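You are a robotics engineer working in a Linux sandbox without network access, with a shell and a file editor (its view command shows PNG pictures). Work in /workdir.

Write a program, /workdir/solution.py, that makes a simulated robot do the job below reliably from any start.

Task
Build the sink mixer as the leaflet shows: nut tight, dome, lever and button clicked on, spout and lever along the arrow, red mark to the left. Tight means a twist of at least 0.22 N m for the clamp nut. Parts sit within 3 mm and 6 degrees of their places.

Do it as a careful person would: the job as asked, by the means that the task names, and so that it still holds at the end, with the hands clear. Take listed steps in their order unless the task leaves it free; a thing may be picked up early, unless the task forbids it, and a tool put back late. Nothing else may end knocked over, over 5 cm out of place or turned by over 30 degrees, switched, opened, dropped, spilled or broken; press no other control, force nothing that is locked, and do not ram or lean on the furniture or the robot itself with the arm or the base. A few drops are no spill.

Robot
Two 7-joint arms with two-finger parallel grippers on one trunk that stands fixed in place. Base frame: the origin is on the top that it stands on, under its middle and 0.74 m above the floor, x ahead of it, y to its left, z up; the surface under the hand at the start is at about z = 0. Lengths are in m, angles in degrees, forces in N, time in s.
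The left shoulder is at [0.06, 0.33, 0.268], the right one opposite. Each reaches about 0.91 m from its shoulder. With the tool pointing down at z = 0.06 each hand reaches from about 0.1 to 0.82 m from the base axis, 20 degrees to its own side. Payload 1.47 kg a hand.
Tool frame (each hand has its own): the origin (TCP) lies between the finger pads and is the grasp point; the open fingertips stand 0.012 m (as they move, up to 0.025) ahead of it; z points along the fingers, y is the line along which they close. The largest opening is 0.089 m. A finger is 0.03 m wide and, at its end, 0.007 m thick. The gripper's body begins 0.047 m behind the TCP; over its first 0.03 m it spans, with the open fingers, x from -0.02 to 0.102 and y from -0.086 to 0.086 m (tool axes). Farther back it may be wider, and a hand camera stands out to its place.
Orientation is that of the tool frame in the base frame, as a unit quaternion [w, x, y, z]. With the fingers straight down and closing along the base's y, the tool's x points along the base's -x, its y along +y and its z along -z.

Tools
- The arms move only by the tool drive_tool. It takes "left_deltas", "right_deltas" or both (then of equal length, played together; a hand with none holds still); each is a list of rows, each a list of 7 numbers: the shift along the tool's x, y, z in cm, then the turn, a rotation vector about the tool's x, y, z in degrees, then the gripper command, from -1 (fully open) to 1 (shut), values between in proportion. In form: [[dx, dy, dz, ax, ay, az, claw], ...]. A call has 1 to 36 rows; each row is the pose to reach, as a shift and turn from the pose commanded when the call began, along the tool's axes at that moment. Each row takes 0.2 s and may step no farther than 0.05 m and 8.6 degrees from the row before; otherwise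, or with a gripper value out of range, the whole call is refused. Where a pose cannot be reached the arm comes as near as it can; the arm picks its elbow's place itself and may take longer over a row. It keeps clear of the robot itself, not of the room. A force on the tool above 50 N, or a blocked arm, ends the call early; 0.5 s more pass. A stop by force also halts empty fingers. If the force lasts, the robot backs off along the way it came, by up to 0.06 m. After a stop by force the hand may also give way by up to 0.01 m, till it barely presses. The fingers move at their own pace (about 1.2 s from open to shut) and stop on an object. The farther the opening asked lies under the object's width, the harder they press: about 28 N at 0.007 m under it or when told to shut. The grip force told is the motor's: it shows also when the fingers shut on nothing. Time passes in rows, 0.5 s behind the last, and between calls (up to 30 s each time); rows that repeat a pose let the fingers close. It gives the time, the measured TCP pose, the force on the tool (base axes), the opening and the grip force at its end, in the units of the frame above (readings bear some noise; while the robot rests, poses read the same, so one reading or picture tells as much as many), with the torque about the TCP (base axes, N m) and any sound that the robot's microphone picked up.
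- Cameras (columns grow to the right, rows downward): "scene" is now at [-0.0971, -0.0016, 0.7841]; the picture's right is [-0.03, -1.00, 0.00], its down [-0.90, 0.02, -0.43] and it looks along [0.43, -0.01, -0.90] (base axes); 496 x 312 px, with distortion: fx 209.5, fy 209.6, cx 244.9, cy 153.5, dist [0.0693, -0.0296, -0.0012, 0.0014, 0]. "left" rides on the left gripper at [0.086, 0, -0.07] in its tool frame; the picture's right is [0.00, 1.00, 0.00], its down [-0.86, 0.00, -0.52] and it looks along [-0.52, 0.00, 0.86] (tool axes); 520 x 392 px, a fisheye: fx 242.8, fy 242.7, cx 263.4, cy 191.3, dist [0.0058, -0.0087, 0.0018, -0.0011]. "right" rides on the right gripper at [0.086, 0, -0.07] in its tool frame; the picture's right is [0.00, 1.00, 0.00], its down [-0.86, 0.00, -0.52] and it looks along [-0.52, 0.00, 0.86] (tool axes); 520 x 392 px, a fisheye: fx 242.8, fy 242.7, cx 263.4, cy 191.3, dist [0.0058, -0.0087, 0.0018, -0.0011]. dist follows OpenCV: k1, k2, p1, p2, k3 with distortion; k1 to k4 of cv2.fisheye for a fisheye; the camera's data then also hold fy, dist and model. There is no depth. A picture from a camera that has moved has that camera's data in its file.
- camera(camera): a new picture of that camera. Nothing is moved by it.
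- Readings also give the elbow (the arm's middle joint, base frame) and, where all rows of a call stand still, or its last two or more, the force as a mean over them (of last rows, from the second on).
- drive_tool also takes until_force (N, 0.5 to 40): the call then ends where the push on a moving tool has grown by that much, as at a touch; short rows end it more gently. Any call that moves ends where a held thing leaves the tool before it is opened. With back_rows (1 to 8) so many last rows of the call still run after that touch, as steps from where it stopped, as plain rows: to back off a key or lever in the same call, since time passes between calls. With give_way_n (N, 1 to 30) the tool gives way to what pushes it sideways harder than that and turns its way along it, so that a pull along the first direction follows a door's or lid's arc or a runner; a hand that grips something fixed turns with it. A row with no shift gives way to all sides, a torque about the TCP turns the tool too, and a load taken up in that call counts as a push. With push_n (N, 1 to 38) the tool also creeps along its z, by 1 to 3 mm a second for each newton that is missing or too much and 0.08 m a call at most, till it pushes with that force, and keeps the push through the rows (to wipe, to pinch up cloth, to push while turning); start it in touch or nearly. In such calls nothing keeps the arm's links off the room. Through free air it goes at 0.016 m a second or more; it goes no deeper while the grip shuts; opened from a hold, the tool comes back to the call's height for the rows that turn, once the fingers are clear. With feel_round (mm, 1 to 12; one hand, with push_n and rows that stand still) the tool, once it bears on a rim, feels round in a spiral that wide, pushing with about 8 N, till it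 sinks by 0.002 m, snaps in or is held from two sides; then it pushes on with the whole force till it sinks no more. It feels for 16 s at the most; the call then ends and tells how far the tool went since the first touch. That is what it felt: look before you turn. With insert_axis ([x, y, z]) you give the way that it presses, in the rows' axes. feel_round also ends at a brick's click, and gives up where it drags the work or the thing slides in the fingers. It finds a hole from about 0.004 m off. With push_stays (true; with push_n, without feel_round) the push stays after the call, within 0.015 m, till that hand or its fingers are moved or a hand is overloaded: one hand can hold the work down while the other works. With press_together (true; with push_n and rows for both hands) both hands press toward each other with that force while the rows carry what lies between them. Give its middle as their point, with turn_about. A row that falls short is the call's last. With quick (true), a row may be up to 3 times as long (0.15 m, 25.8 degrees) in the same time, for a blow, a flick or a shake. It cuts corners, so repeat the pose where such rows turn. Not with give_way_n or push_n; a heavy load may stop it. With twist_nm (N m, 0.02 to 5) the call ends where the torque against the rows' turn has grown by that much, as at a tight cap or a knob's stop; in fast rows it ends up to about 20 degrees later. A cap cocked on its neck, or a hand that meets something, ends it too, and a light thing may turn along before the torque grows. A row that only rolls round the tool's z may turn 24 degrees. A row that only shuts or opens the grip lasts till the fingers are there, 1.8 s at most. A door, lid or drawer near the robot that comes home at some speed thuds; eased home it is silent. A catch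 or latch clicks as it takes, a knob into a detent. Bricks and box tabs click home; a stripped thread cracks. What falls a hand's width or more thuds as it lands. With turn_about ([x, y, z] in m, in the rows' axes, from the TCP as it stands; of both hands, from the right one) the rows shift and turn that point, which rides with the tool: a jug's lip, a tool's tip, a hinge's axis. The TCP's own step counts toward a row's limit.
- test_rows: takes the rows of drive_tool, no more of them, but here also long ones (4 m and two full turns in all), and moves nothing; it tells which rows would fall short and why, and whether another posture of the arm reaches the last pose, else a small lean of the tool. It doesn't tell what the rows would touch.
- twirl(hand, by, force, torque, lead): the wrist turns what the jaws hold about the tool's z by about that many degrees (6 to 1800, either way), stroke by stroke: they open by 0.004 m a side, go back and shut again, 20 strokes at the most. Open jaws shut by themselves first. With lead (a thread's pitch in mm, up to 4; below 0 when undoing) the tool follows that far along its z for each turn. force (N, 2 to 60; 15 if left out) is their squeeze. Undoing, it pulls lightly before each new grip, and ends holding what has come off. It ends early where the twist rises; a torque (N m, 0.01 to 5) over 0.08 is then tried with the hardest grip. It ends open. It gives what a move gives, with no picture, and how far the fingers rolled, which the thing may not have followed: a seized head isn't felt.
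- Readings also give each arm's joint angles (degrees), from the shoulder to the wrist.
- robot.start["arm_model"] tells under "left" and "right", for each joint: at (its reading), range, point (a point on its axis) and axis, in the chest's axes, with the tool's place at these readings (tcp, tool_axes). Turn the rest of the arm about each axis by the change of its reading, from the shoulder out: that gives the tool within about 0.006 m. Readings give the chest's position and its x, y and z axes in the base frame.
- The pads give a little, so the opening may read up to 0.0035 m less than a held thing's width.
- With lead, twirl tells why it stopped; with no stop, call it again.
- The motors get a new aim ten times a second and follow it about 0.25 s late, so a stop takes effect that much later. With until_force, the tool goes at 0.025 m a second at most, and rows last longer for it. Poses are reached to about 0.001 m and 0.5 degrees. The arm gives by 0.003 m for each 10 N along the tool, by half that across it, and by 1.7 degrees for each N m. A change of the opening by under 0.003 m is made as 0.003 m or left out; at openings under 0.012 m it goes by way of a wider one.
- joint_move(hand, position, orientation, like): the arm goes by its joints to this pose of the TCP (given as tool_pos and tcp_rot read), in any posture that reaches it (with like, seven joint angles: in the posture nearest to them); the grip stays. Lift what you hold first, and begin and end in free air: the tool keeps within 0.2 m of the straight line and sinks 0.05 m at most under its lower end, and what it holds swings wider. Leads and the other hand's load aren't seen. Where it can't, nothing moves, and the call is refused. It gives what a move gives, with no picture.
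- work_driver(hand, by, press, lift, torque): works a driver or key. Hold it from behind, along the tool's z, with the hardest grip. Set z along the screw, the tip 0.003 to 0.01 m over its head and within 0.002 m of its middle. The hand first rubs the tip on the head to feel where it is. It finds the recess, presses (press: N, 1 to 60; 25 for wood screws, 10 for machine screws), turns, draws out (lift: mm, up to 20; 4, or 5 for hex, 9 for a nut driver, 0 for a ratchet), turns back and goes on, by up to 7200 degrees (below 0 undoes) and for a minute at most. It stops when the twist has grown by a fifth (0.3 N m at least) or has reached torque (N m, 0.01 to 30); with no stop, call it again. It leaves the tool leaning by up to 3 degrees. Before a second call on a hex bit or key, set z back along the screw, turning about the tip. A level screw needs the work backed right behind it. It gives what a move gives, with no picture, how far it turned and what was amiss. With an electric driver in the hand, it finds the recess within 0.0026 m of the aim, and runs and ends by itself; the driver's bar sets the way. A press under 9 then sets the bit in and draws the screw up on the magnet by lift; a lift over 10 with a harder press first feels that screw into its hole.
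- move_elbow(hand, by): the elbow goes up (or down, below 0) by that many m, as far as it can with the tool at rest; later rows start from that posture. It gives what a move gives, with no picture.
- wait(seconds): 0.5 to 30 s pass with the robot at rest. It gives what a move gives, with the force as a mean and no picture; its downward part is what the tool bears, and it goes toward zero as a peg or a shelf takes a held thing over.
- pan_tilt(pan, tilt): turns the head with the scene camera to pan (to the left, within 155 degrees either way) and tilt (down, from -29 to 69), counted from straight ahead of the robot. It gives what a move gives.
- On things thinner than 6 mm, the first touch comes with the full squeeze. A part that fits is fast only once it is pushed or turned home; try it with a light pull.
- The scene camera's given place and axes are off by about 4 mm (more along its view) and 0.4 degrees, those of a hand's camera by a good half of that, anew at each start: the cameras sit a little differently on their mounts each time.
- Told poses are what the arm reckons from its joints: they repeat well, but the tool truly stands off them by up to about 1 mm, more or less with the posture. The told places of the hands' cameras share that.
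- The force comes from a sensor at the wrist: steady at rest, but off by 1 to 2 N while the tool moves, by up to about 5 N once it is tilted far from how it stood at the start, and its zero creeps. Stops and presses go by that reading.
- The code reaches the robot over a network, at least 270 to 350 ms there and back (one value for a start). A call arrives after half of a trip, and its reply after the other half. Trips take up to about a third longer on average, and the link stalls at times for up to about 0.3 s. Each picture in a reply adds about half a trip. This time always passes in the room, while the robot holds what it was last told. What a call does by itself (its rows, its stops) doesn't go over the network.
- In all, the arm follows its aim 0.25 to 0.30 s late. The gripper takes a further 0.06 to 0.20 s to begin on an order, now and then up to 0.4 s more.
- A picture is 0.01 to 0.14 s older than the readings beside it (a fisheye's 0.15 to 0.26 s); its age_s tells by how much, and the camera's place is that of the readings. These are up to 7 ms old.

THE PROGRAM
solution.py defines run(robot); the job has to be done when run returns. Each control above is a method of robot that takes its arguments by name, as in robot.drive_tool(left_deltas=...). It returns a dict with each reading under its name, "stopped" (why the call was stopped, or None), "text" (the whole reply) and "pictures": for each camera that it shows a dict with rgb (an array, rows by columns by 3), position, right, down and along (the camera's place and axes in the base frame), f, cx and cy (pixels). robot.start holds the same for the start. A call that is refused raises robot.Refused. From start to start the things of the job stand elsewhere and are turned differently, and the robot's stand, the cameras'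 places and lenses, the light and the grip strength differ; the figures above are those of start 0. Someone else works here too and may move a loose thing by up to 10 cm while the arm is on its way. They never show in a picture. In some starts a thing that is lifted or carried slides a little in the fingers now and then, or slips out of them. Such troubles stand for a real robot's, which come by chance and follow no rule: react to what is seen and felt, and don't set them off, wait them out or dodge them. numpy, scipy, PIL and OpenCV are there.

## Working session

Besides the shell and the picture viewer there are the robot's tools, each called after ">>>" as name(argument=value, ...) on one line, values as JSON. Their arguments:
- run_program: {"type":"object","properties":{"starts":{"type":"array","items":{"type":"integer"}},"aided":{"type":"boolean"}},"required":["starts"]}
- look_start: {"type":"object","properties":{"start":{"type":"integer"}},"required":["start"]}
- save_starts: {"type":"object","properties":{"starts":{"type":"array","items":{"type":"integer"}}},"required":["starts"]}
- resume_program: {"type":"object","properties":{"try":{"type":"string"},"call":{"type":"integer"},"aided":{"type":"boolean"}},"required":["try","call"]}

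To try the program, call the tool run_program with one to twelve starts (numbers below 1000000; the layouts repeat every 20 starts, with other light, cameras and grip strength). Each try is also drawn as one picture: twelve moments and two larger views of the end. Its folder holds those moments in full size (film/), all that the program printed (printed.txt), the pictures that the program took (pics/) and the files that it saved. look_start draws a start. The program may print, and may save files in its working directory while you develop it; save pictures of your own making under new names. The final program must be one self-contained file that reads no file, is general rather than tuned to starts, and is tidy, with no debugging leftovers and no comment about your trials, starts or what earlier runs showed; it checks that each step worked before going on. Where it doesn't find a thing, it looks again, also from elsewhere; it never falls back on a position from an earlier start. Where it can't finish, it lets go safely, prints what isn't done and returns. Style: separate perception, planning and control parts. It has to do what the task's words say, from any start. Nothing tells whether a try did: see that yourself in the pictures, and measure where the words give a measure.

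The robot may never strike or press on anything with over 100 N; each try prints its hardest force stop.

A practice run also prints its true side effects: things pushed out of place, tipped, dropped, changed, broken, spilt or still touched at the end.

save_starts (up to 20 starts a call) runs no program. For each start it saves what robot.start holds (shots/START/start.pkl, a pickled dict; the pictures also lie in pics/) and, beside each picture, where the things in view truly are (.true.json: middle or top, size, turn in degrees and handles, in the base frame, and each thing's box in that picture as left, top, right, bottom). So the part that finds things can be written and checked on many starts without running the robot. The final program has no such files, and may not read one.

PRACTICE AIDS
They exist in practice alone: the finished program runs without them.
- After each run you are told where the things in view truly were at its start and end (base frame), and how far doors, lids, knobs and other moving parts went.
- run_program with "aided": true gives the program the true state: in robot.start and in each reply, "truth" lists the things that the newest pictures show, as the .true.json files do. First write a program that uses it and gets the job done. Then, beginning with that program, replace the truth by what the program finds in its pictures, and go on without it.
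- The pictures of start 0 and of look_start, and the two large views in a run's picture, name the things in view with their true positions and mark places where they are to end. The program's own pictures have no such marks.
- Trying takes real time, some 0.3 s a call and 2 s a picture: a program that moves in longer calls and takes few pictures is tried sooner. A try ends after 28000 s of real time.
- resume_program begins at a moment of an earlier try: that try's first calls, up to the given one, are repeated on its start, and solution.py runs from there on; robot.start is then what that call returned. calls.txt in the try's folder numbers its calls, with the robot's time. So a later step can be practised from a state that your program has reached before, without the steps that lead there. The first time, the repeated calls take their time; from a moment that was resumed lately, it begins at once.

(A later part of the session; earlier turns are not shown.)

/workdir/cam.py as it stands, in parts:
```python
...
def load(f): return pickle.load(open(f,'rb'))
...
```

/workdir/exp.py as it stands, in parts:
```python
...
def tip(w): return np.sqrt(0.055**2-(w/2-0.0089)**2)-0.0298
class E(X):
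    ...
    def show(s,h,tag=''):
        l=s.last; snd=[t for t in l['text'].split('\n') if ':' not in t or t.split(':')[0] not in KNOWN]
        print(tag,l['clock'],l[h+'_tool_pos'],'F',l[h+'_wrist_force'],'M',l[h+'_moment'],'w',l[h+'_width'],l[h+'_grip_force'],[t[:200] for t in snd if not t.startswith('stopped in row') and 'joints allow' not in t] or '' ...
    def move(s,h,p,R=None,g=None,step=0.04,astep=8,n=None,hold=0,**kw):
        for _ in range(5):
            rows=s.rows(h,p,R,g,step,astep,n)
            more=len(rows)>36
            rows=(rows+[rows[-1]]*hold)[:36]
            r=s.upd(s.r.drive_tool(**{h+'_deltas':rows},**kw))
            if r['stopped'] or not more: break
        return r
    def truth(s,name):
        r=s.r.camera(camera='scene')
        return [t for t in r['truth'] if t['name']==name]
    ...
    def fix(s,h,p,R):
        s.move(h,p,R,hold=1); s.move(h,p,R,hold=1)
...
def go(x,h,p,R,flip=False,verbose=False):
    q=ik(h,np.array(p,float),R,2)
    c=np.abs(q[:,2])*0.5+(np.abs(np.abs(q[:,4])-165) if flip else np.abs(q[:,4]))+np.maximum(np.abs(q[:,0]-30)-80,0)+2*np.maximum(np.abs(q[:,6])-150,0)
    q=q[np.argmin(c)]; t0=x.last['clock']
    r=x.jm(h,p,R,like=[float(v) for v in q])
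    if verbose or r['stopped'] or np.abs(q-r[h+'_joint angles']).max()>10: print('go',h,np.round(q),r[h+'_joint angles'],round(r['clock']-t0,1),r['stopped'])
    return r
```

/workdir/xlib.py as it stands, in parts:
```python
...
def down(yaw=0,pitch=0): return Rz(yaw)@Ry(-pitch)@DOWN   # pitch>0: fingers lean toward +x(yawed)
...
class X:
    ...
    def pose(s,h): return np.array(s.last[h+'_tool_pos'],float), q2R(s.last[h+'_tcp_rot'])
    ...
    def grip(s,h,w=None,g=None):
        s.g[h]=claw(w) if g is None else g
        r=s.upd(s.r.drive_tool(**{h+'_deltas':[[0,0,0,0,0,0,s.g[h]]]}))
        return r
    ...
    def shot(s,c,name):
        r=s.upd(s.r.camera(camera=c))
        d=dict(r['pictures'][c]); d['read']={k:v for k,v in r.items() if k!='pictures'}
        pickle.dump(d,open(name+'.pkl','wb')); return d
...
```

View /workdir/v/m.png

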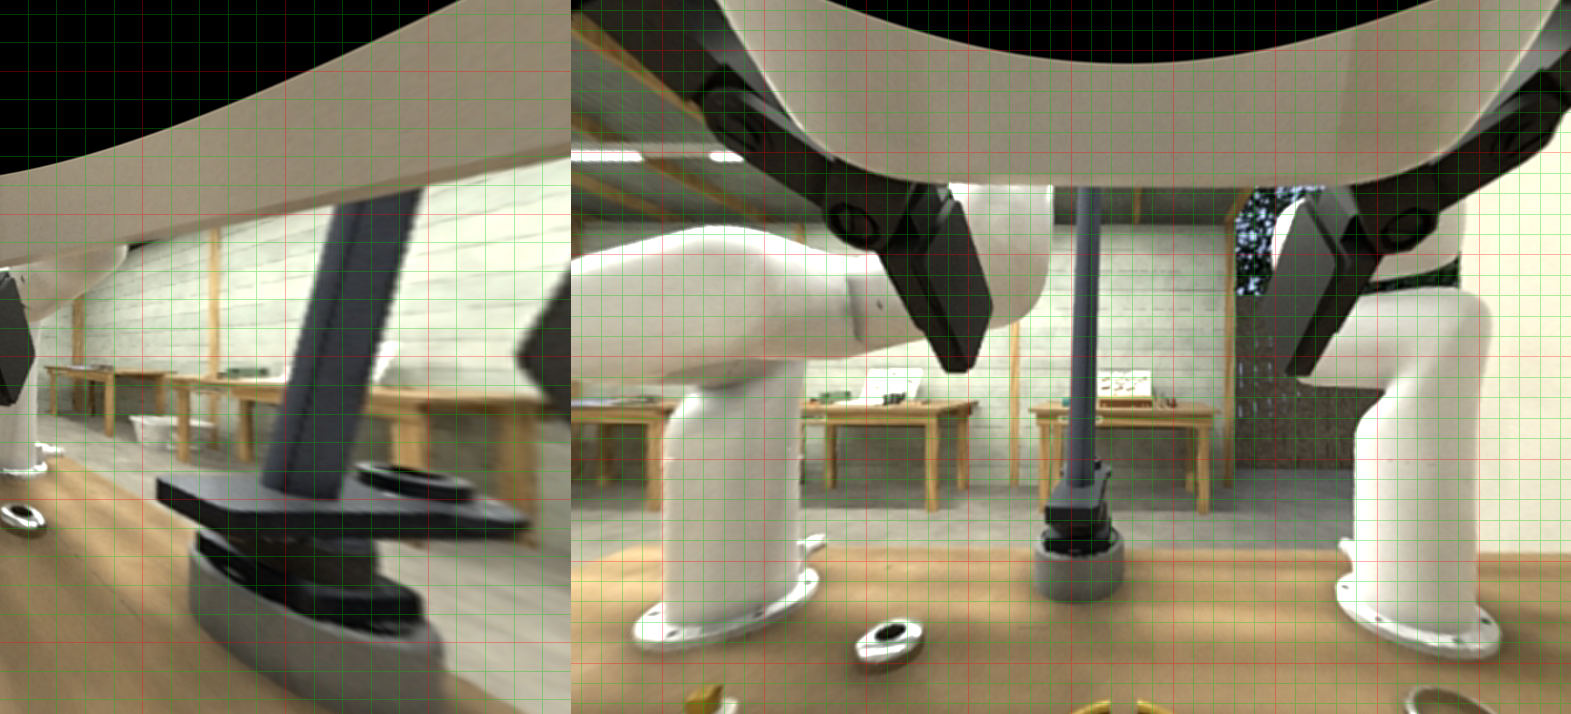

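```bash
cd /workdir; ls; echo; cat xlib.py; echo ------; cat exp.py; echo ------; cat solution.py
```

```text
D0.npy
__pycache__
bundle.py
bundle2.py
cam.py
edge.py
exp.py
ik.py
kin.py
kin0.py
meas.py
mont.py
pics
runs
sh.py
shots
solution.py
start0
v
xlib.py

import numpy as np, pickle, os
from scipy.spatial.transform import Rotation as Rot
def q2R(q): return Rot.from_quat([q[1],q[2],q[3],q[0]]).as_matrix()
def R2q(R):
    x,y,z,w=Rot.from_matrix(R).as_quat(); return [float(w),float(x),float(y),float(z)]
DOWN=np.diag([-1.,1,-1])
def Rz(d): return Rot.from_euler('z',d,degrees=True).as_matrix()
def Ry(d): return Rot.from_euler('y',d,degrees=True).as_matrix()
def Rx(d): return Rot.from_euler('x',d,degrees=True).as_matrix()
def down(yaw=0,pitch=0): return Rz(yaw)@Ry(-pitch)@DOWN   # pitch>0: fingers lean toward +x(yawed)
CAM=np.array([0.086,0,-0.07]); ALONG=np.array([-0.5175,0,0.8557])
def claw(w): return float(np.clip(1-2*w/0.0887,-1,1))
class X:
    def __init__(s,robot):
        s.r=robot; s.last=dict(robot.start); s.g={'left':-1.,'right':-1.}; s.log=[]
    def upd(s,r):
        s.last.update({k:v for k,v in r.items()}); return r
    def pose(s,h): return np.array(s.last[h+'_tool_pos'],float), q2R(s.last[h+'_tcp_rot'])
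    def rows(s,h,p,R,g=None,step=0.04,astep=8,n=None):
        p0,R0=s.pose(h)
        if R is None: R=R0
        d=R0.T@(np.array(p)-p0); rv=Rot.from_matrix(R0.T@R).as_rotvec(degrees=True)
        n=n or max(1,int(np.ceil(max(np.linalg.norm(d)/step,np.linalg.norm(rv)/astep))))
        if g is not None: s.g[h]=g
        return [[*map(float,d*100*k/n),*map(float,rv*k/n),s.g[h]] for k in range(1,n+1)]
    def move(s,h,p,R=None,g=None,step=0.04,astep=8,n=None,hold=0,**kw):
        for _ in range(5):
            rows=s.rows(h,p,R,g,step,astep,n)
            more=len(rows)>36
            rows=(rows+[rows[-1]]*hold)[:36]
            r=s.upd(s.r.drive_tool(**{h+'_deltas':rows},**kw))
            if r['stopped'] or not more: break
        if r['stopped']: print('stopped',r['stopped'])
        return r
    def grip(s,h,w=None,g=None):
        s.g[h]=claw(w) if g is None else g
        r=s.upd(s.r.drive_tool(**{h+'_deltas':[[0,0,0,0,0,0,s.g[h]]]}))
        return r
    def jm(s,h,p,R,**kw):
        return s.upd(s.r.joint_move(hand=h,position=[float(v) for v in p],orientation=R2q(R),**kw))
    def shot(s,c,name):
        r=s.upd(s.r.camera(camera=c))
        d=dict(r['pictures'][c]); d['read']={k:v for k,v in r.items() if k!='pictures'}
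        pickle.dump(d,open(name+'.pkl','wb')); return d
    def look(s,h,target,dist,R,name=None,**kw):
        p=np.array(target)-R@(CAM+ALONG*dist)
        s.move(h,p,R,**kw)
        if name: return s.shot(h,name)
    def show(s,h,tag=''):
        l=s.last
        print(tag,'t',l['clock'],h,l[h+'_tool_pos'],l[h+'_tcp_rot'],'F',l[h+'_wrist_force'],'M',l[h+'_moment'],'w',l[h+'_width'],l[h+'_grip_force'],'q',l[h+'_joint angles'])
------
from kin import *
import json
B=np.array([0.3597,0.0503]); BYAW=-0.5
def tip(w): return np.sqrt(0.055**2-(w/2-0.0089)**2)-0.0298
class E(X):
    def __init__(s,robot):
        super().__init__(robot); s.model=pickle.load(open('/workdir/shots/0/start.pkl','rb'))['arm_model']
        if 'left_tool_pos' not in s.last: s.upd(robot.wait(seconds=0.5))
    def show(s,h,tag=''):
        l=s.last; snd=[t for t in l['text'].split('\n') if ':' not in t or t.split(':')[0] not in KNOWN]
        print(tag,l['clock'],l[h+'_tool_pos'],'F',l[h+'_wrist_force'],'M',l[h+'_moment'],'w',l[h+'_width'],l[h+'_grip_force'],[t[:200] for t in snd if not t.startswith('stopped in row') and 'joints allow' not in t] or '')
    def move(s,h,p,R=None,g=None,step=0.04,astep=8,n=None,hold=0,**kw):
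        for _ in range(5):
            rows=s.rows(h,p,R,g,step,astep,n)
            more=len(rows)>36
            rows=(rows+[rows[-1]]*hold)[:36]
            r=s.upd(s.r.drive_tool(**{h+'_deltas':rows},**kw))
            if r['stopped'] or not more: break
        return r
    def truth(s,name):
        r=s.r.camera(camera='scene')
        return [t for t in r['truth'] if t['name']==name]
    def pick(s,h,xy,yaw,ztip,w,name,opening=0.014):
        z=ztip+tip(w)
        s.grip(h,min(w+opening,0.0887))
        go(s,h,[*xy,0.2],down(yaw),flip=np.hypot(xy[0]-0.06,abs(xy[1])-0.33)<0.24)
        s.move(h,[*xy,z+0.03],down(yaw)); s.shot(h,name+'_pre')
        s.move(h,[*xy,z],down(yaw),step=0.01,hold=1); s.show(h,'down')
        s.grip(h,g=1); s.show(h,'grip'); assert s.last[h+'_width']>w-0.006; s.shot(h,name+'_grip')
        s.move(h,[*xy,0.21],down(yaw)); s.show(h,'lifted'); s.shot(h,name+'_up')
    def fix(s,h,p,R):
        s.move(h,p,R,hold=1); s.move(h,p,R,hold=1)
    def still(s,h,n,**kw):
        return s.upd(s.r.drive_tool(**{h+'_deltas':[[0,0,0,0,0,0,s.g[h]]]*n},**kw))
KNOWN={'clock','chest position','chest axes','head pan, tilt'}|{h+'_'+k for h in('left','right') for k in 'tool_pos,tcp_rot,wrist_force,moment,width,grip_force,joint angles,elbow,mean force'.split(',')}
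from ik import ik,wrap
def go(x,h,p,R,flip=False,verbose=False):
    q=ik(h,np.array(p,float),R,2)
    c=np.abs(q[:,2])*0.5+(np.abs(np.abs(q[:,4])-165) if flip else np.abs(q[:,4]))+np.maximum(np.abs(q[:,0]-30)-80,0)+2*np.maximum(np.abs(q[:,6])-150,0)
    q=q[np.argmin(c)]; t0=x.last['clock']
    r=x.jm(h,p,R,like=[float(v) for v in q])
    if verbose or r['stopped'] or np.abs(q-r[h+'_joint angles']).max()>10: print('go',h,np.round(q),r[h+'_joint angles'],round(r['clock']-t0,1),r['stopped'])
    return r
------
import sys; sys.path.insert(0,'/workdir')
from exp import *
def run(robot):
    x=E(robot); h='left'
    go(x,'right',[0.35,-0.35,0.3],down(0))
    c=x.truth('base ring')[0]['centre'][:2]
    x.pick(h,c,150,0.001,0.058,'base')
    go(x,h,[*B,0.21],down(90))
    x.fix(h,[*B,0.174],down(90)); x.show(h,'above'); x.shot(h,'base_above')
    x.move(h,[*B,0.102],down(90),step=0.004,until_force=3); x.show(h,'in'); x.shot(h,'base_in')
    x.grip(h,0.07); x.show(h,'open'); x.shot(h,'base_open')
    x.move(h,[*B,0.2],down(90)); x.show(h,'up'); x.shot(h,'base_done')
    print(x.truth('base ring'))
    t=x.truth('slip ring')[0]
    x.pick(h,t['centre'][:2],t['yaw']+135,0.0185,0.0504,'slip')
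    go(x,h,[*B,0.21],down(90))
    x.fix(h,[*B,0.174],down(90)); x.show(h,'above'); x.shot(h,'slip_above')
    x.move(h,[*B,0.102],down(90),step=0.003,until_force=3); x.show(h,'in'); x.shot(h,'slip_in')
    print(x.truth('slip ring'))
```

```bash
cd /workdir; cat ik.py; echo ------; cat kin.py; echo ------; cat cam.py; echo ------; cat edge.py; echo -----; cat sh.py; cat mont.py
```

```text
import numpy as np
from scipy.spatial.transform import Rotation
def rot(axis, degrees):
    a = np.radians(np.asarray(degrees, float)); c, s = np.cos(a), np.sin(a)
    i, j = {'x': (1, 2), 'y': (2, 0), 'z': (0, 1)}[axis]
    m = np.zeros(a.shape + (3, 3)); m[..., 3 - i - j, 3 - i - j] = 1
    m[..., i, i] = m[..., j, j] = c; m[..., j, i] = s; m[..., i, j] = -s
    return m
def wrap(d): return (np.asarray(d) + 180) % 360 - 180
U=np.array([0.0525,0,0.293]); F=np.array([-0.0775,0,0.3425]); H=np.array([-0.076,0,0.2468])
LIM=np.array([[-175,175],[-116,118],[-175,175],[-3,181],[-175,175],[-95,178],[-175,175]])
def ik(h,p,R,step=5):
    s=1 if h=='right' else -1; S=np.array([0.06,-s*0.33,0.268])
    q7=np.tile(np.arange(-170,171,step),4).astype(float); n=len(q7)//4
    R6=R@rot('z',180-s*q7); sw=p-R6@H-S
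    lu,lf=np.linalg.norm(U),np.linalg.norm(F)
    with np.errstate(invalid='ignore'):
        q4=np.degrees(np.arccos(((sw**2).sum(1)-lu**2-lf**2)/(2*lu*lf))+np.arctan2(U[0],U[2])-np.arctan2(F[0],F[2]))
        v=rot('y',-q4)@U+F; w=np.einsum('nji,nj->ni',R6,sw)
        a5=np.degrees(np.arcsin(-w[:,1]/v[:,0])); a5[2*n:]=180-a5[2*n:]
    q6=np.degrees(np.arctan2(v[:,0]*np.cos(np.radians(a5)),v[:,2])-np.arctan2(w[:,0],w[:,2]))
    R3=R6@rot('y',-q6)@rot('z',-a5)@rot('y',-q4)
    f=np.tile(np.repeat([1,-1],n),2)
    q2=f*np.degrees(np.arccos(np.clip(R3[:,2,2],-1,1)))
    a1=np.degrees(np.arctan2(f*R3[:,1,2],f*R3[:,0,2])); a3=np.degrees(np.arctan2(f*R3[:,2,1],-f*R3[:,2,0]))
    q=np.c_[wrap(s*a1),q2,wrap(s*a3),q4,wrap(s*a5),wrap(q6),q7]
    return q[np.all((q>LIM[:,0]+3)&(q<LIM[:,1]-3),1)]
if __name__=='__main__':
    from kin import *
    m=pickle.load(open('shots/0/start.pkl','rb'))['arm_model']
    np.set_printoptions(linewidth=150,suppress=True)
    for h,p in [('left',[0.189,0.269,0.022]),('right',[0.188,-0.357,0.03])]:
        q=ik(h,np.array(p),down(90),15); pp,RR,P,A=Kin(m[h]).fk(q)
        print(np.abs(pp-p).max(),np.abs(RR-down(90)).max()); k=np.abs(q[:,2])<=90; print(np.c_[q.round(),P[:,3].round(2)][k])
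------
import numpy as np
from xlib import *
# Left arm in its zero pose: shoulder, upper arm (0.0525, 0.293), forearm (-0.0775, 0.3425), wrist offset 0.076, tool length 0.247
class Kin:
    def __init__(s,model,chest=np.array([0,0,0.268])):
        s.axis=np.array(model['axis']); s.axis/=np.linalg.norm(s.axis,axis=1)[:,None]
        s.point=np.array(model['point'])+chest; s.at=np.array(model['at']); s.range=np.array(model['range'])
        s.tcp=np.array(model['tcp'])+chest; s.R0=np.array(model['tool_axes']).T
    def fk(s,q):
        q=np.atleast_2d(q); n=len(q); R=np.tile(np.eye(3),(n,1,1)); t=np.zeros((n,3)); P=[];A=[]
        for j in range(7):
            P.append(R@s.point[j]+t); A.append(R@s.axis[j])
            Rj=Rot.from_rotvec(np.radians(q[:,j]-s.at[j])[:,None]*s.axis[j]).as_matrix()
            t=t+np.einsum('nij,nj->ni',R,s.point[j]-Rj@s.point[j]); R=R@Rj
        return R@s.tcp+t,R@s.R0,np.stack(P,1),np.stack(A,1)
    def ik(s,p,R,seeds,it=40):
        q=np.array(seeds,float)
        for _ in range(it):
            pp,RR,P,A=s.fk(q)
            e=np.c_[p-pp,0.2*Rot.from_matrix(R@RR.transpose(0,2,1)).as_rotvec()]
            J=np.concatenate([np.cross(A,pp[:,None]-P),0.2*A],2).transpose(0,2,1)
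            dq=np.einsum('nij,ni->nj',J,np.linalg.solve(J@J.transpose(0,2,1)+1e-4*np.eye(6),e[...,None])[...,0])
            dq*=np.minimum(1,0.5/(np.abs(dq).max(1,keepdims=True)+1e-9))
            q=(q+np.degrees(dq)); q[:,[0,2,4,6]]=(q[:,[0,2,4,6]]+180)%360-180
            q=np.clip(q,s.range[:,0]+1,s.range[:,1]-1)
        return q[np.linalg.norm(e,axis=1)<1e-3]
    def best(s,p,R,ref=(30,-10,0,120,0,70,0)):
        rng=np.random.default_rng(0)
        seeds=np.array(ref)+rng.normal(size=(60,7))*[40,10,30,10,10,10,100]
        q=s.ik(np.array(p),R,seeds)
        if not len(q): return None
        c=np.abs(q[:,2])*0.5+np.abs(q[:,4])+3*np.maximum(np.abs(q[:,6])-150,0)+np.maximum(np.abs(q[:,0]-30)-80,0)
        return q[np.argmin(c)]
def go(x,h,p,R):
    k=Kin(x.r.start['arm_model'][h]) if not hasattr(x,'model') else Kin(x.model[h])
    q=k.best(p,R); t0=x.last['clock']
    r=x.jm(h,p,R,like=[float(v) for v in q]); print('go',h,np.round(q),r[h+'_joint angles'],round(r['clock']-t0,1),r['stopped'])
    return r
------
import numpy as np, cv2, pickle
def load(f): return pickle.load(open(f,'rb'))
def project(c,P):
    P=np.asarray(P,float); d=P-np.array(c['position'])
    x=d@np.array(c['right']); y=d@np.array(c['down']); z=d@np.array(c['along']); k=c['dist']
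    if c['model']=='fisheye':
        r=np.hypot(x,y)+1e-12; t=np.arctan2(r,z); t2=t*t
        s=t*(1+t2*(k[0]+t2*(k[1]+t2*(k[2]+t2*k[3]))))/r
        u,v=x*s,y*s
    else:
        a,b=x/z,y/z; r2=a*a+b*b; s=1+r2*(k[0]+r2*(k[1]+r2*k[4]))
        u=a*s+2*k[2]*a*b+k[3]*(r2+2*a*a); v=b*s+k[2]*(r2+2*b*b)+2*k[3]*a*b
    return np.stack([c['f']*u+c['cx'],c['fy']*v+c['cy']],-1)
def ray(c,uv):
    uv=np.asarray(uv,float); u=(uv[...,0]-c['cx'])/c['f']; v=(uv[...,1]-c['cy'])/c['fy']; k=c['dist']
    if c['model']=='fisheye':
        td=np.hypot(u,v)+1e-12; t=td.copy()
        for _ in range(6):
            t2=t*t; t=td/(1+t2*(k[0]+t2*(k[1]+t2*(k[2]+t2*k[3]))))
        x,y,z=np.sin(t)*u/td,np.sin(t)*v/td,np.cos(t)
    else:
        a,b=u.copy(),v.copy()
        for _ in range(10):
            r2=a*a+b*b; s=1+r2*(k[0]+r2*(k[1]+r2*k[4]))
            a=(u-2*k[2]*a*b-k[3]*(r2+2*a*a))/s; b=(v-k[2]*(r2+2*b*b)-2*k[3]*a*b)/s
        n=np.sqrt(a*a+b*b+1); x,y,z=a/n,b/n,1/n
    return x[...,None]*np.array(c['right'])+y[...,None]*np.array(c['down'])+z[...,None]*np.array(c['along'])
def plane(c,o,ex,ey,w,h,res,interp=cv2.INTER_CUBIC):
    "image of plane centred at o; ex right, ey down"
    gx=(np.arange(int(w/res))-int(w/res)/2+.5)*res; gy=(np.arange(int(h/res))-int(h/res)/2+.5)*res
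    P=np.array(o)+gx[None,:,None]*np.array(ex)+gy[:,None,None]*np.array(ey)
    uv=project(c,P).astype(np.float32)
    return cv2.remap(np.ascontiguousarray(c['rgb'][:,:,::-1]),uv[...,0],uv[...,1],interp)
def top(c,o,w,res): return plane(c,o,[0,-1,0],[-1,0,0],w,w,res)
def facing(c,o,w,res,h=None):
    d=np.array(o)-np.array(c['position']); d/=np.linalg.norm(d)
    ex=np.cross(d,[0,0,1]); ex/=np.linalg.norm(ex); ey=np.cross(d,ex)
    return plane(c,o,ex,ey,w,h or w,res)
def gain(im,g=1.5): return np.clip(im.astype(float)*g,0,255).astype(np.uint8)
def grid(im,res,step=0.01):
    im=im.copy(); H,W=im.shape[:2]; ov=im.copy()
    for k in range(-40,41):
        x=int(round(W/2-.5+k*step/res)); y=int(round(H/2-.5+k*step/res))
        col=(0,0,255) if k%5==0 else (0,200,0)
        cv2.line(ov,(x,0),(x,H),col,1); cv2.line(ov,(0,y),(W,y),col,1)
    return cv2.addWeighted(im,0.7,ov,0.3,0)
------
import numpy as np, cv2
from scipy.spatial.transform import Rotation as Rot
from scipy.optimize import least_squares
from cam import *
def corrected(c,d):
    "d: shift (mm) in camera axes, turn (deg) in camera axes"
    A=np.stack([c['right'],c['down'],c['along']],1); A=Rot.from_matrix(A).as_matrix()
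    o=dict(c); o['position']=np.array(c['position'])+A@np.array(d[:3])*1e-3
    B=A@Rot.from_rotvec(np.radians(d[3:])).as_matrix()
    o['right'],o['down'],o['along']=B.T
    return o
def circle(c,r,n=72,a0=0,a1=360):
    a=np.radians(a0+(np.arange(n)+.5)*(a1-a0)/n)
    return np.array(c)+r*np.c_[np.cos(a),np.sin(a),0*a], np.c_[-np.sin(a),np.cos(a),0*a]
def seg(a,b,n,m=0.1):
    a=np.array(a,float);b=np.array(b,float); t=np.linspace(m,1-m,n)[:,None]
    return a+t*(b-a), np.tile((b-a)/np.linalg.norm(b-a),(n,1))
def measure(c,P,T,reach,kind='edge',img=None):
    uv=project(c,P); t=project(c,P+T*1e-4)-uv; t/=np.linalg.norm(t,axis=1)[:,None]; n=np.c_[-t[:,1],t[:,0]]
    s=np.arange(-reach-2,reach+2.01,0.25)
    if img is None: img=c['rgb'].astype(np.float32)
    prof=0
    for o in (-1,0,1):
        g=(uv[:,None]+s[None,:,None]*n[:,None]+o*t[:,None]).astype(np.float32)
        prof=prof+cv2.remap(img,g[...,0],g[...,1],cv2.INTER_CUBIC)/3
    from scipy.ndimage import gaussian_filter1d as G
    if kind=='edge': e=np.linalg.norm(G(prof,2,axis=1,order=1),axis=2)*4
    elif kind=='dark': e=G(prof.mean(2),4,axis=1,order=2)*16
    elif kind=='bright': e=-G(prof.mean(2),4,axis=1,order=2)*16
    e=e[:,7:-7]; s=s[7:-7]
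    k=np.argmax(e[:,1:-1],1)+1; i=np.arange(len(k)); a,b,d=e[i,k-1],e[i,k],e[i,k+1]
    ok=(b>=a)&(b>=d)&(b>0); off=s[k]+0.25*0.5*(a-d)/np.minimum(a-2*b+d,-1e-9)
    H,W=img.shape[:2]
    ok&=(uv[:,0]>8)&(uv[:,0]<W-8)&(uv[:,1]>8)&(uv[:,1]<H-8)
    return uv+np.where(ok,off,0)[:,None]*n,n,np.where(ok,b,0)
def gripmask(uv):
    u,v=uv[:,0],uv[:,1]
    return (np.hypot(u-263,v-191)<255)&(v<335)&~((v>215)&((np.abs(u-263)>62)))
-----
import sys,glob,os
from cam import *
from mont import mont
d=sorted(glob.glob(f'runs/{int(sys.argv[1]):03d}_*'))[0]
fs=sorted(glob.glob(d+'/*.pkl'),key=os.path.getmtime)
if len(sys.argv)>2: fs=[f for f in fs if any(k in os.path.basename(f) for k in sys.argv[2:])]
ims=[gain(load(f)['rgb'][120:350,133:393][::-1,::-1,::-1],1.3) for f in fs]
cv2.imwrite('v/m.png',mont(ims,min(len(ims),5),1.5,[os.path.basename(f) for f in fs]))
import sys, cv2, numpy as np
def mont(ims, cols, scale=1, labels=None, interp=cv2.INTER_CUBIC):
    ims=[cv2.resize(i,None,fx=scale,fy=scale,interpolation=interp) if scale!=1 else i.copy() for i in ims]
    h=max(i.shape[0] for i in ims); w=max(i.shape[1] for i in ims)
    rows=(len(ims)+cols-1)//cols
    out=np.zeros((rows*h,cols*w,3),np.uint8)
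    for k,i in enumerate(ims):
        if i.ndim==2: i=cv2.cvtColor(i,cv2.COLOR_GRAY2BGR)
        r,c=divmod(k,cols)
        out[r*h:r*h+i.shape[0],c*w:c*w+i.shape[1]]=i
        if labels: cv2.putText(out,str(labels[k]),(c*w+3,r*h+14),cv2.FONT_HERSHEY_SIMPLEX,0.45,(0,255,255),1)
    return out
if __name__=='__main__':
    out=sys.argv[1]; cols=int(sys.argv[2]); sc=float(sys.argv[3]); fs=sys.argv[4:]
    cv2.imwrite(out,mont([cv2.imread(f) for f in fs],cols,sc,[f.split('/')[-1] for f in fs]))
```

```bash
cd /workdir; python3 mont.py v/m.png 2 1.6 start0/pics/000_scene.png start0/pics/000_left.png start0/pics/000_right.png; ls shots/0 shots/0/pics; python3 -c "
import json
for t in json.load(open([f for f in __import__('glob').glob('shots/0/**/*scene*.true.json',recursive=True)][0])): print(t)
"
```

```text
shots/0:
pics
start.pkl

shots/0/pics:
000_left.json
000_left.png
000_left.true.json
000_right.json
000_right.png
000_right.true.json
000_scene.json
000_scene.png
000_scene.true.json
time_s
things
```

View /workdir/v/m.png

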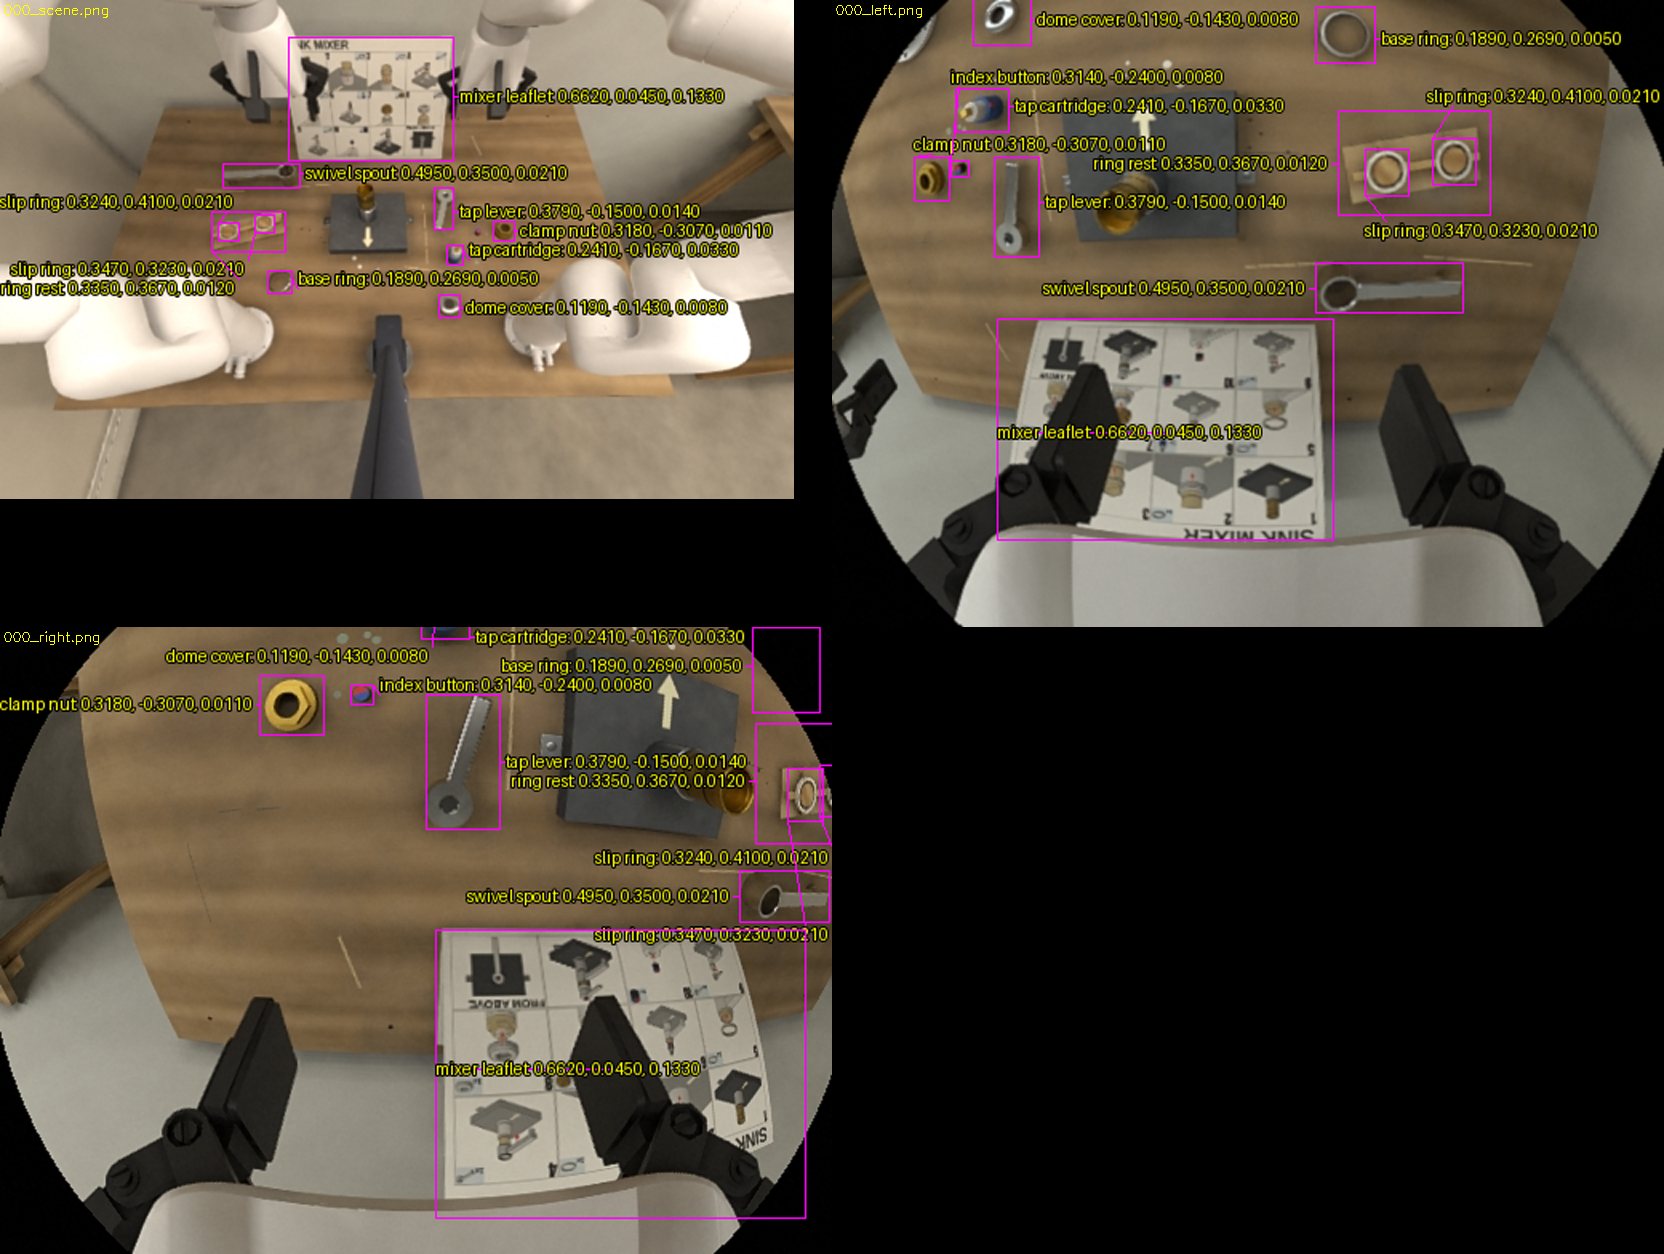

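```bash
cd /workdir; cat >> exp.py <<'EOF'
def pickx(x,h,xy,yaw,ztip,w,name,opening=0.014,flip=False,zup=0.21):
    z=ztip+tip(w)
    x.grip(h,min(w+opening,0.0887))
    if flip:
        S=np.array([0.06,0.33 if h=='left' else -0.33]); d=np.array(xy)-S; d/=np.linalg.norm(d)
        go(x,h,[*(S+0.3*d),0.22],down(yaw),flip=True,verbose=True)
        x.move(h,[*xy,0.12],down(yaw)); x.show(h,'near')
    else: go(x,h,[*xy,0.2],down(yaw))
    x.move(h,[*xy,z+0.03],down(yaw)); x.shot(h,name+'_pre')
    x.move(h,[*xy,z],down(yaw),step=0.01,hold=1); x.show(h,'down')
    assert np.linalg.norm(x.pose(h)[0]-[*xy,z])<0.003
    x.grip(h,g=1); x.show(h,'grip'); assert x.last[h+'_width']>w-0.006; x.shot(h,name+'_grip')
    if flip:
        x.move(h,[*xy,0.12],down(yaw)); x.move(h,[*(S+0.3*d),zup],down(yaw))
    else: x.move(h,[*xy,zup],down(yaw))
    x.show(h,'lifted'); x.shot(h,name+'_up')
EOF
cat > solution.py <<'EOF'
import sys; sys.path.insert(0,'/workdir')
from exp import *
def run(robot):
    x=E(robot); h='left'
    go(x,'right',[0.35,-0.35,0.3],down(0))
    c=x.truth('base ring')[0]['centre'][:2]
    pickx(x,h,c,170,0.001,0.058,'base',flip=True)
    go(x,h,[*B,0.21],down(90),verbose=True)
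    x.fix(h,[*B,0.174],down(90)); x.show(h,'above'); x.shot(h,'base_above')
    x.move(h,[*B,0.102],down(90),step=0.004,until_force=3); x.show(h,'in'); x.shot(h,'base_in')
    x.grip(h,0.07); x.show(h,'open'); x.shot(h,'base_open')
    x.move(h,[*B,0.2],down(90)); x.show(h,'up'); x.shot(h,'base_done')
    print(x.truth('base ring'))
    t=x.truth('slip ring')[0]
    pickx(x,h,t['centre'][:2],t['yaw']+135,0.0185,0.0504,'slip')
    go(x,h,[*B,0.21],down(90))
    x.fix(h,[*B,0.174],down(90)); x.show(h,'above'); x.shot(h,'slip_above')
    x.move(h,[*B,0.102],down(90),step=0.003,until_force=3); x.show(h,'in'); x.shot(h,'slip_in')
    print(x.truth('slip ring'))
EOF
```

```text
(no output)
```

>>> run_program(starts=[0], aided=true)

```text
start 0: the program crashed; ended at 26 s after 14 calls; force stops 0; side effects: tap plinth is still touched; picture: runs/011_start0/film.png
truly, at the start (base frame, m): base ring middle [0.189, 0.269, 0.005], turned 114.0 degrees; slip ring middle [0.324, 0.41, 0.021], turned -75.0 degrees; swivel spout middle [0.495, 0.35, 0.021], turned -177.0 degrees; slip ring middle [0.347, 0.323, 0.021], turned -75.0 degrees; tap cartridge middle [0.241, -0.167, 0.033], turned -170.0 degrees; clamp nut middle [0.318, -0.307, 0.011], turned -8.0 degrees; dome cover middle [0.119, -0.143, 0.008], turned -8.0 degrees; tap lever middle [0.379, -0.15, 0.014], turned -106.0 degrees; index button middle [0.314, -0.24, 0.008], turned 18.0 degrees; mixer leaflet middle [0.662, 0.045, 0.133], turned -91.0 degrees; ring rest middle [0.335, 0.367, 0.012], turned -75.0 degrees
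truly, at the end (base frame, m): base ring middle [0.331, 0.201, 0.193], turned 114.0 degrees; slip ring middle [0.324, 0.41, 0.021], turned -75.0 degrees; swivel spout middle [0.495, 0.35, 0.021], turned -177.0 degrees; slip ring middle [0.347, 0.323, 0.021], turned -75.0 degrees; tap cartridge middle [0.241, -0.167, 0.033], turned -170.0 degrees; clamp nut middle [0.318, -0.307, 0.011], turned -8.0 degrees; dome cover middle [0.119, -0.143, 0.008], turned -8.0 degrees; tap lever middle [0.379, -0.15, 0.014], turned -106.0 degrees; index button middle [0.314, -0.24, 0.008], turned 18.0 degrees; ring rest middle [0.335, 0.367, 0.012], turned -75.0 degrees; mixer leaflet middle [0.662, 0.045, 0.133], turned -91.0 degrees
go left [ 108.  -13.  -73.  122.  166.  -63. -148.] [108.9, -15.0, -72.7, 122.3, 164.1, -62.9, -146.0] 4.6 None
near 15.1 [0.1888, 0.2697, 0.1206] F [-0.5, 0.0, 0.4] M [0.01, -0.07, 0.0] w 0.0719 0.0 
down 19.0 [0.189, 0.2692, 0.0217] F [-0.4, 0.1, 0.5] M [-0.02, -0.06, 0.0] w 0.0719 0.1 
grip 21.2 [0.1892, 0.2693, 0.0218] F [-0.5, 0.3, 0.7] M [-0.04, -0.04, 0.0] w 0.0568 26.7 
lifted 25.3 [0.3316, 0.201, 0.2095] F [-0.3, -0.1, 0.2] M [0.01, -0.05, 0.0] w 0.0568 27.1 
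Traceback (most recent call last):
  File "solution.py", line 8, in run
    go(x,h,[*B,0.21],down(90),verbose=True)
    ~~^^^^^^^^^^^^^^^^^^^^^^^^^^^^^^^^^^^^^
  File "/workdir/exp.py", line 41, in go
    r=x.jm(h,p,R,like=[float(v) for v in q])
  File "/workdir/xlib.py", line 40, in jm
    return s.upd(s.r.joint_move(hand=h,position=[float(v) for v in p],orientation=R2q(R),**kw))
                 ~~~~~~~~~~~~~~^^^^^^^^^^^^^^^^^^^^^^^^^^^^^^^^^^^^^^^^^^^^^^^^^^^^^^^^^^^^^^^
Refused: it found no way there; nothing moved
```

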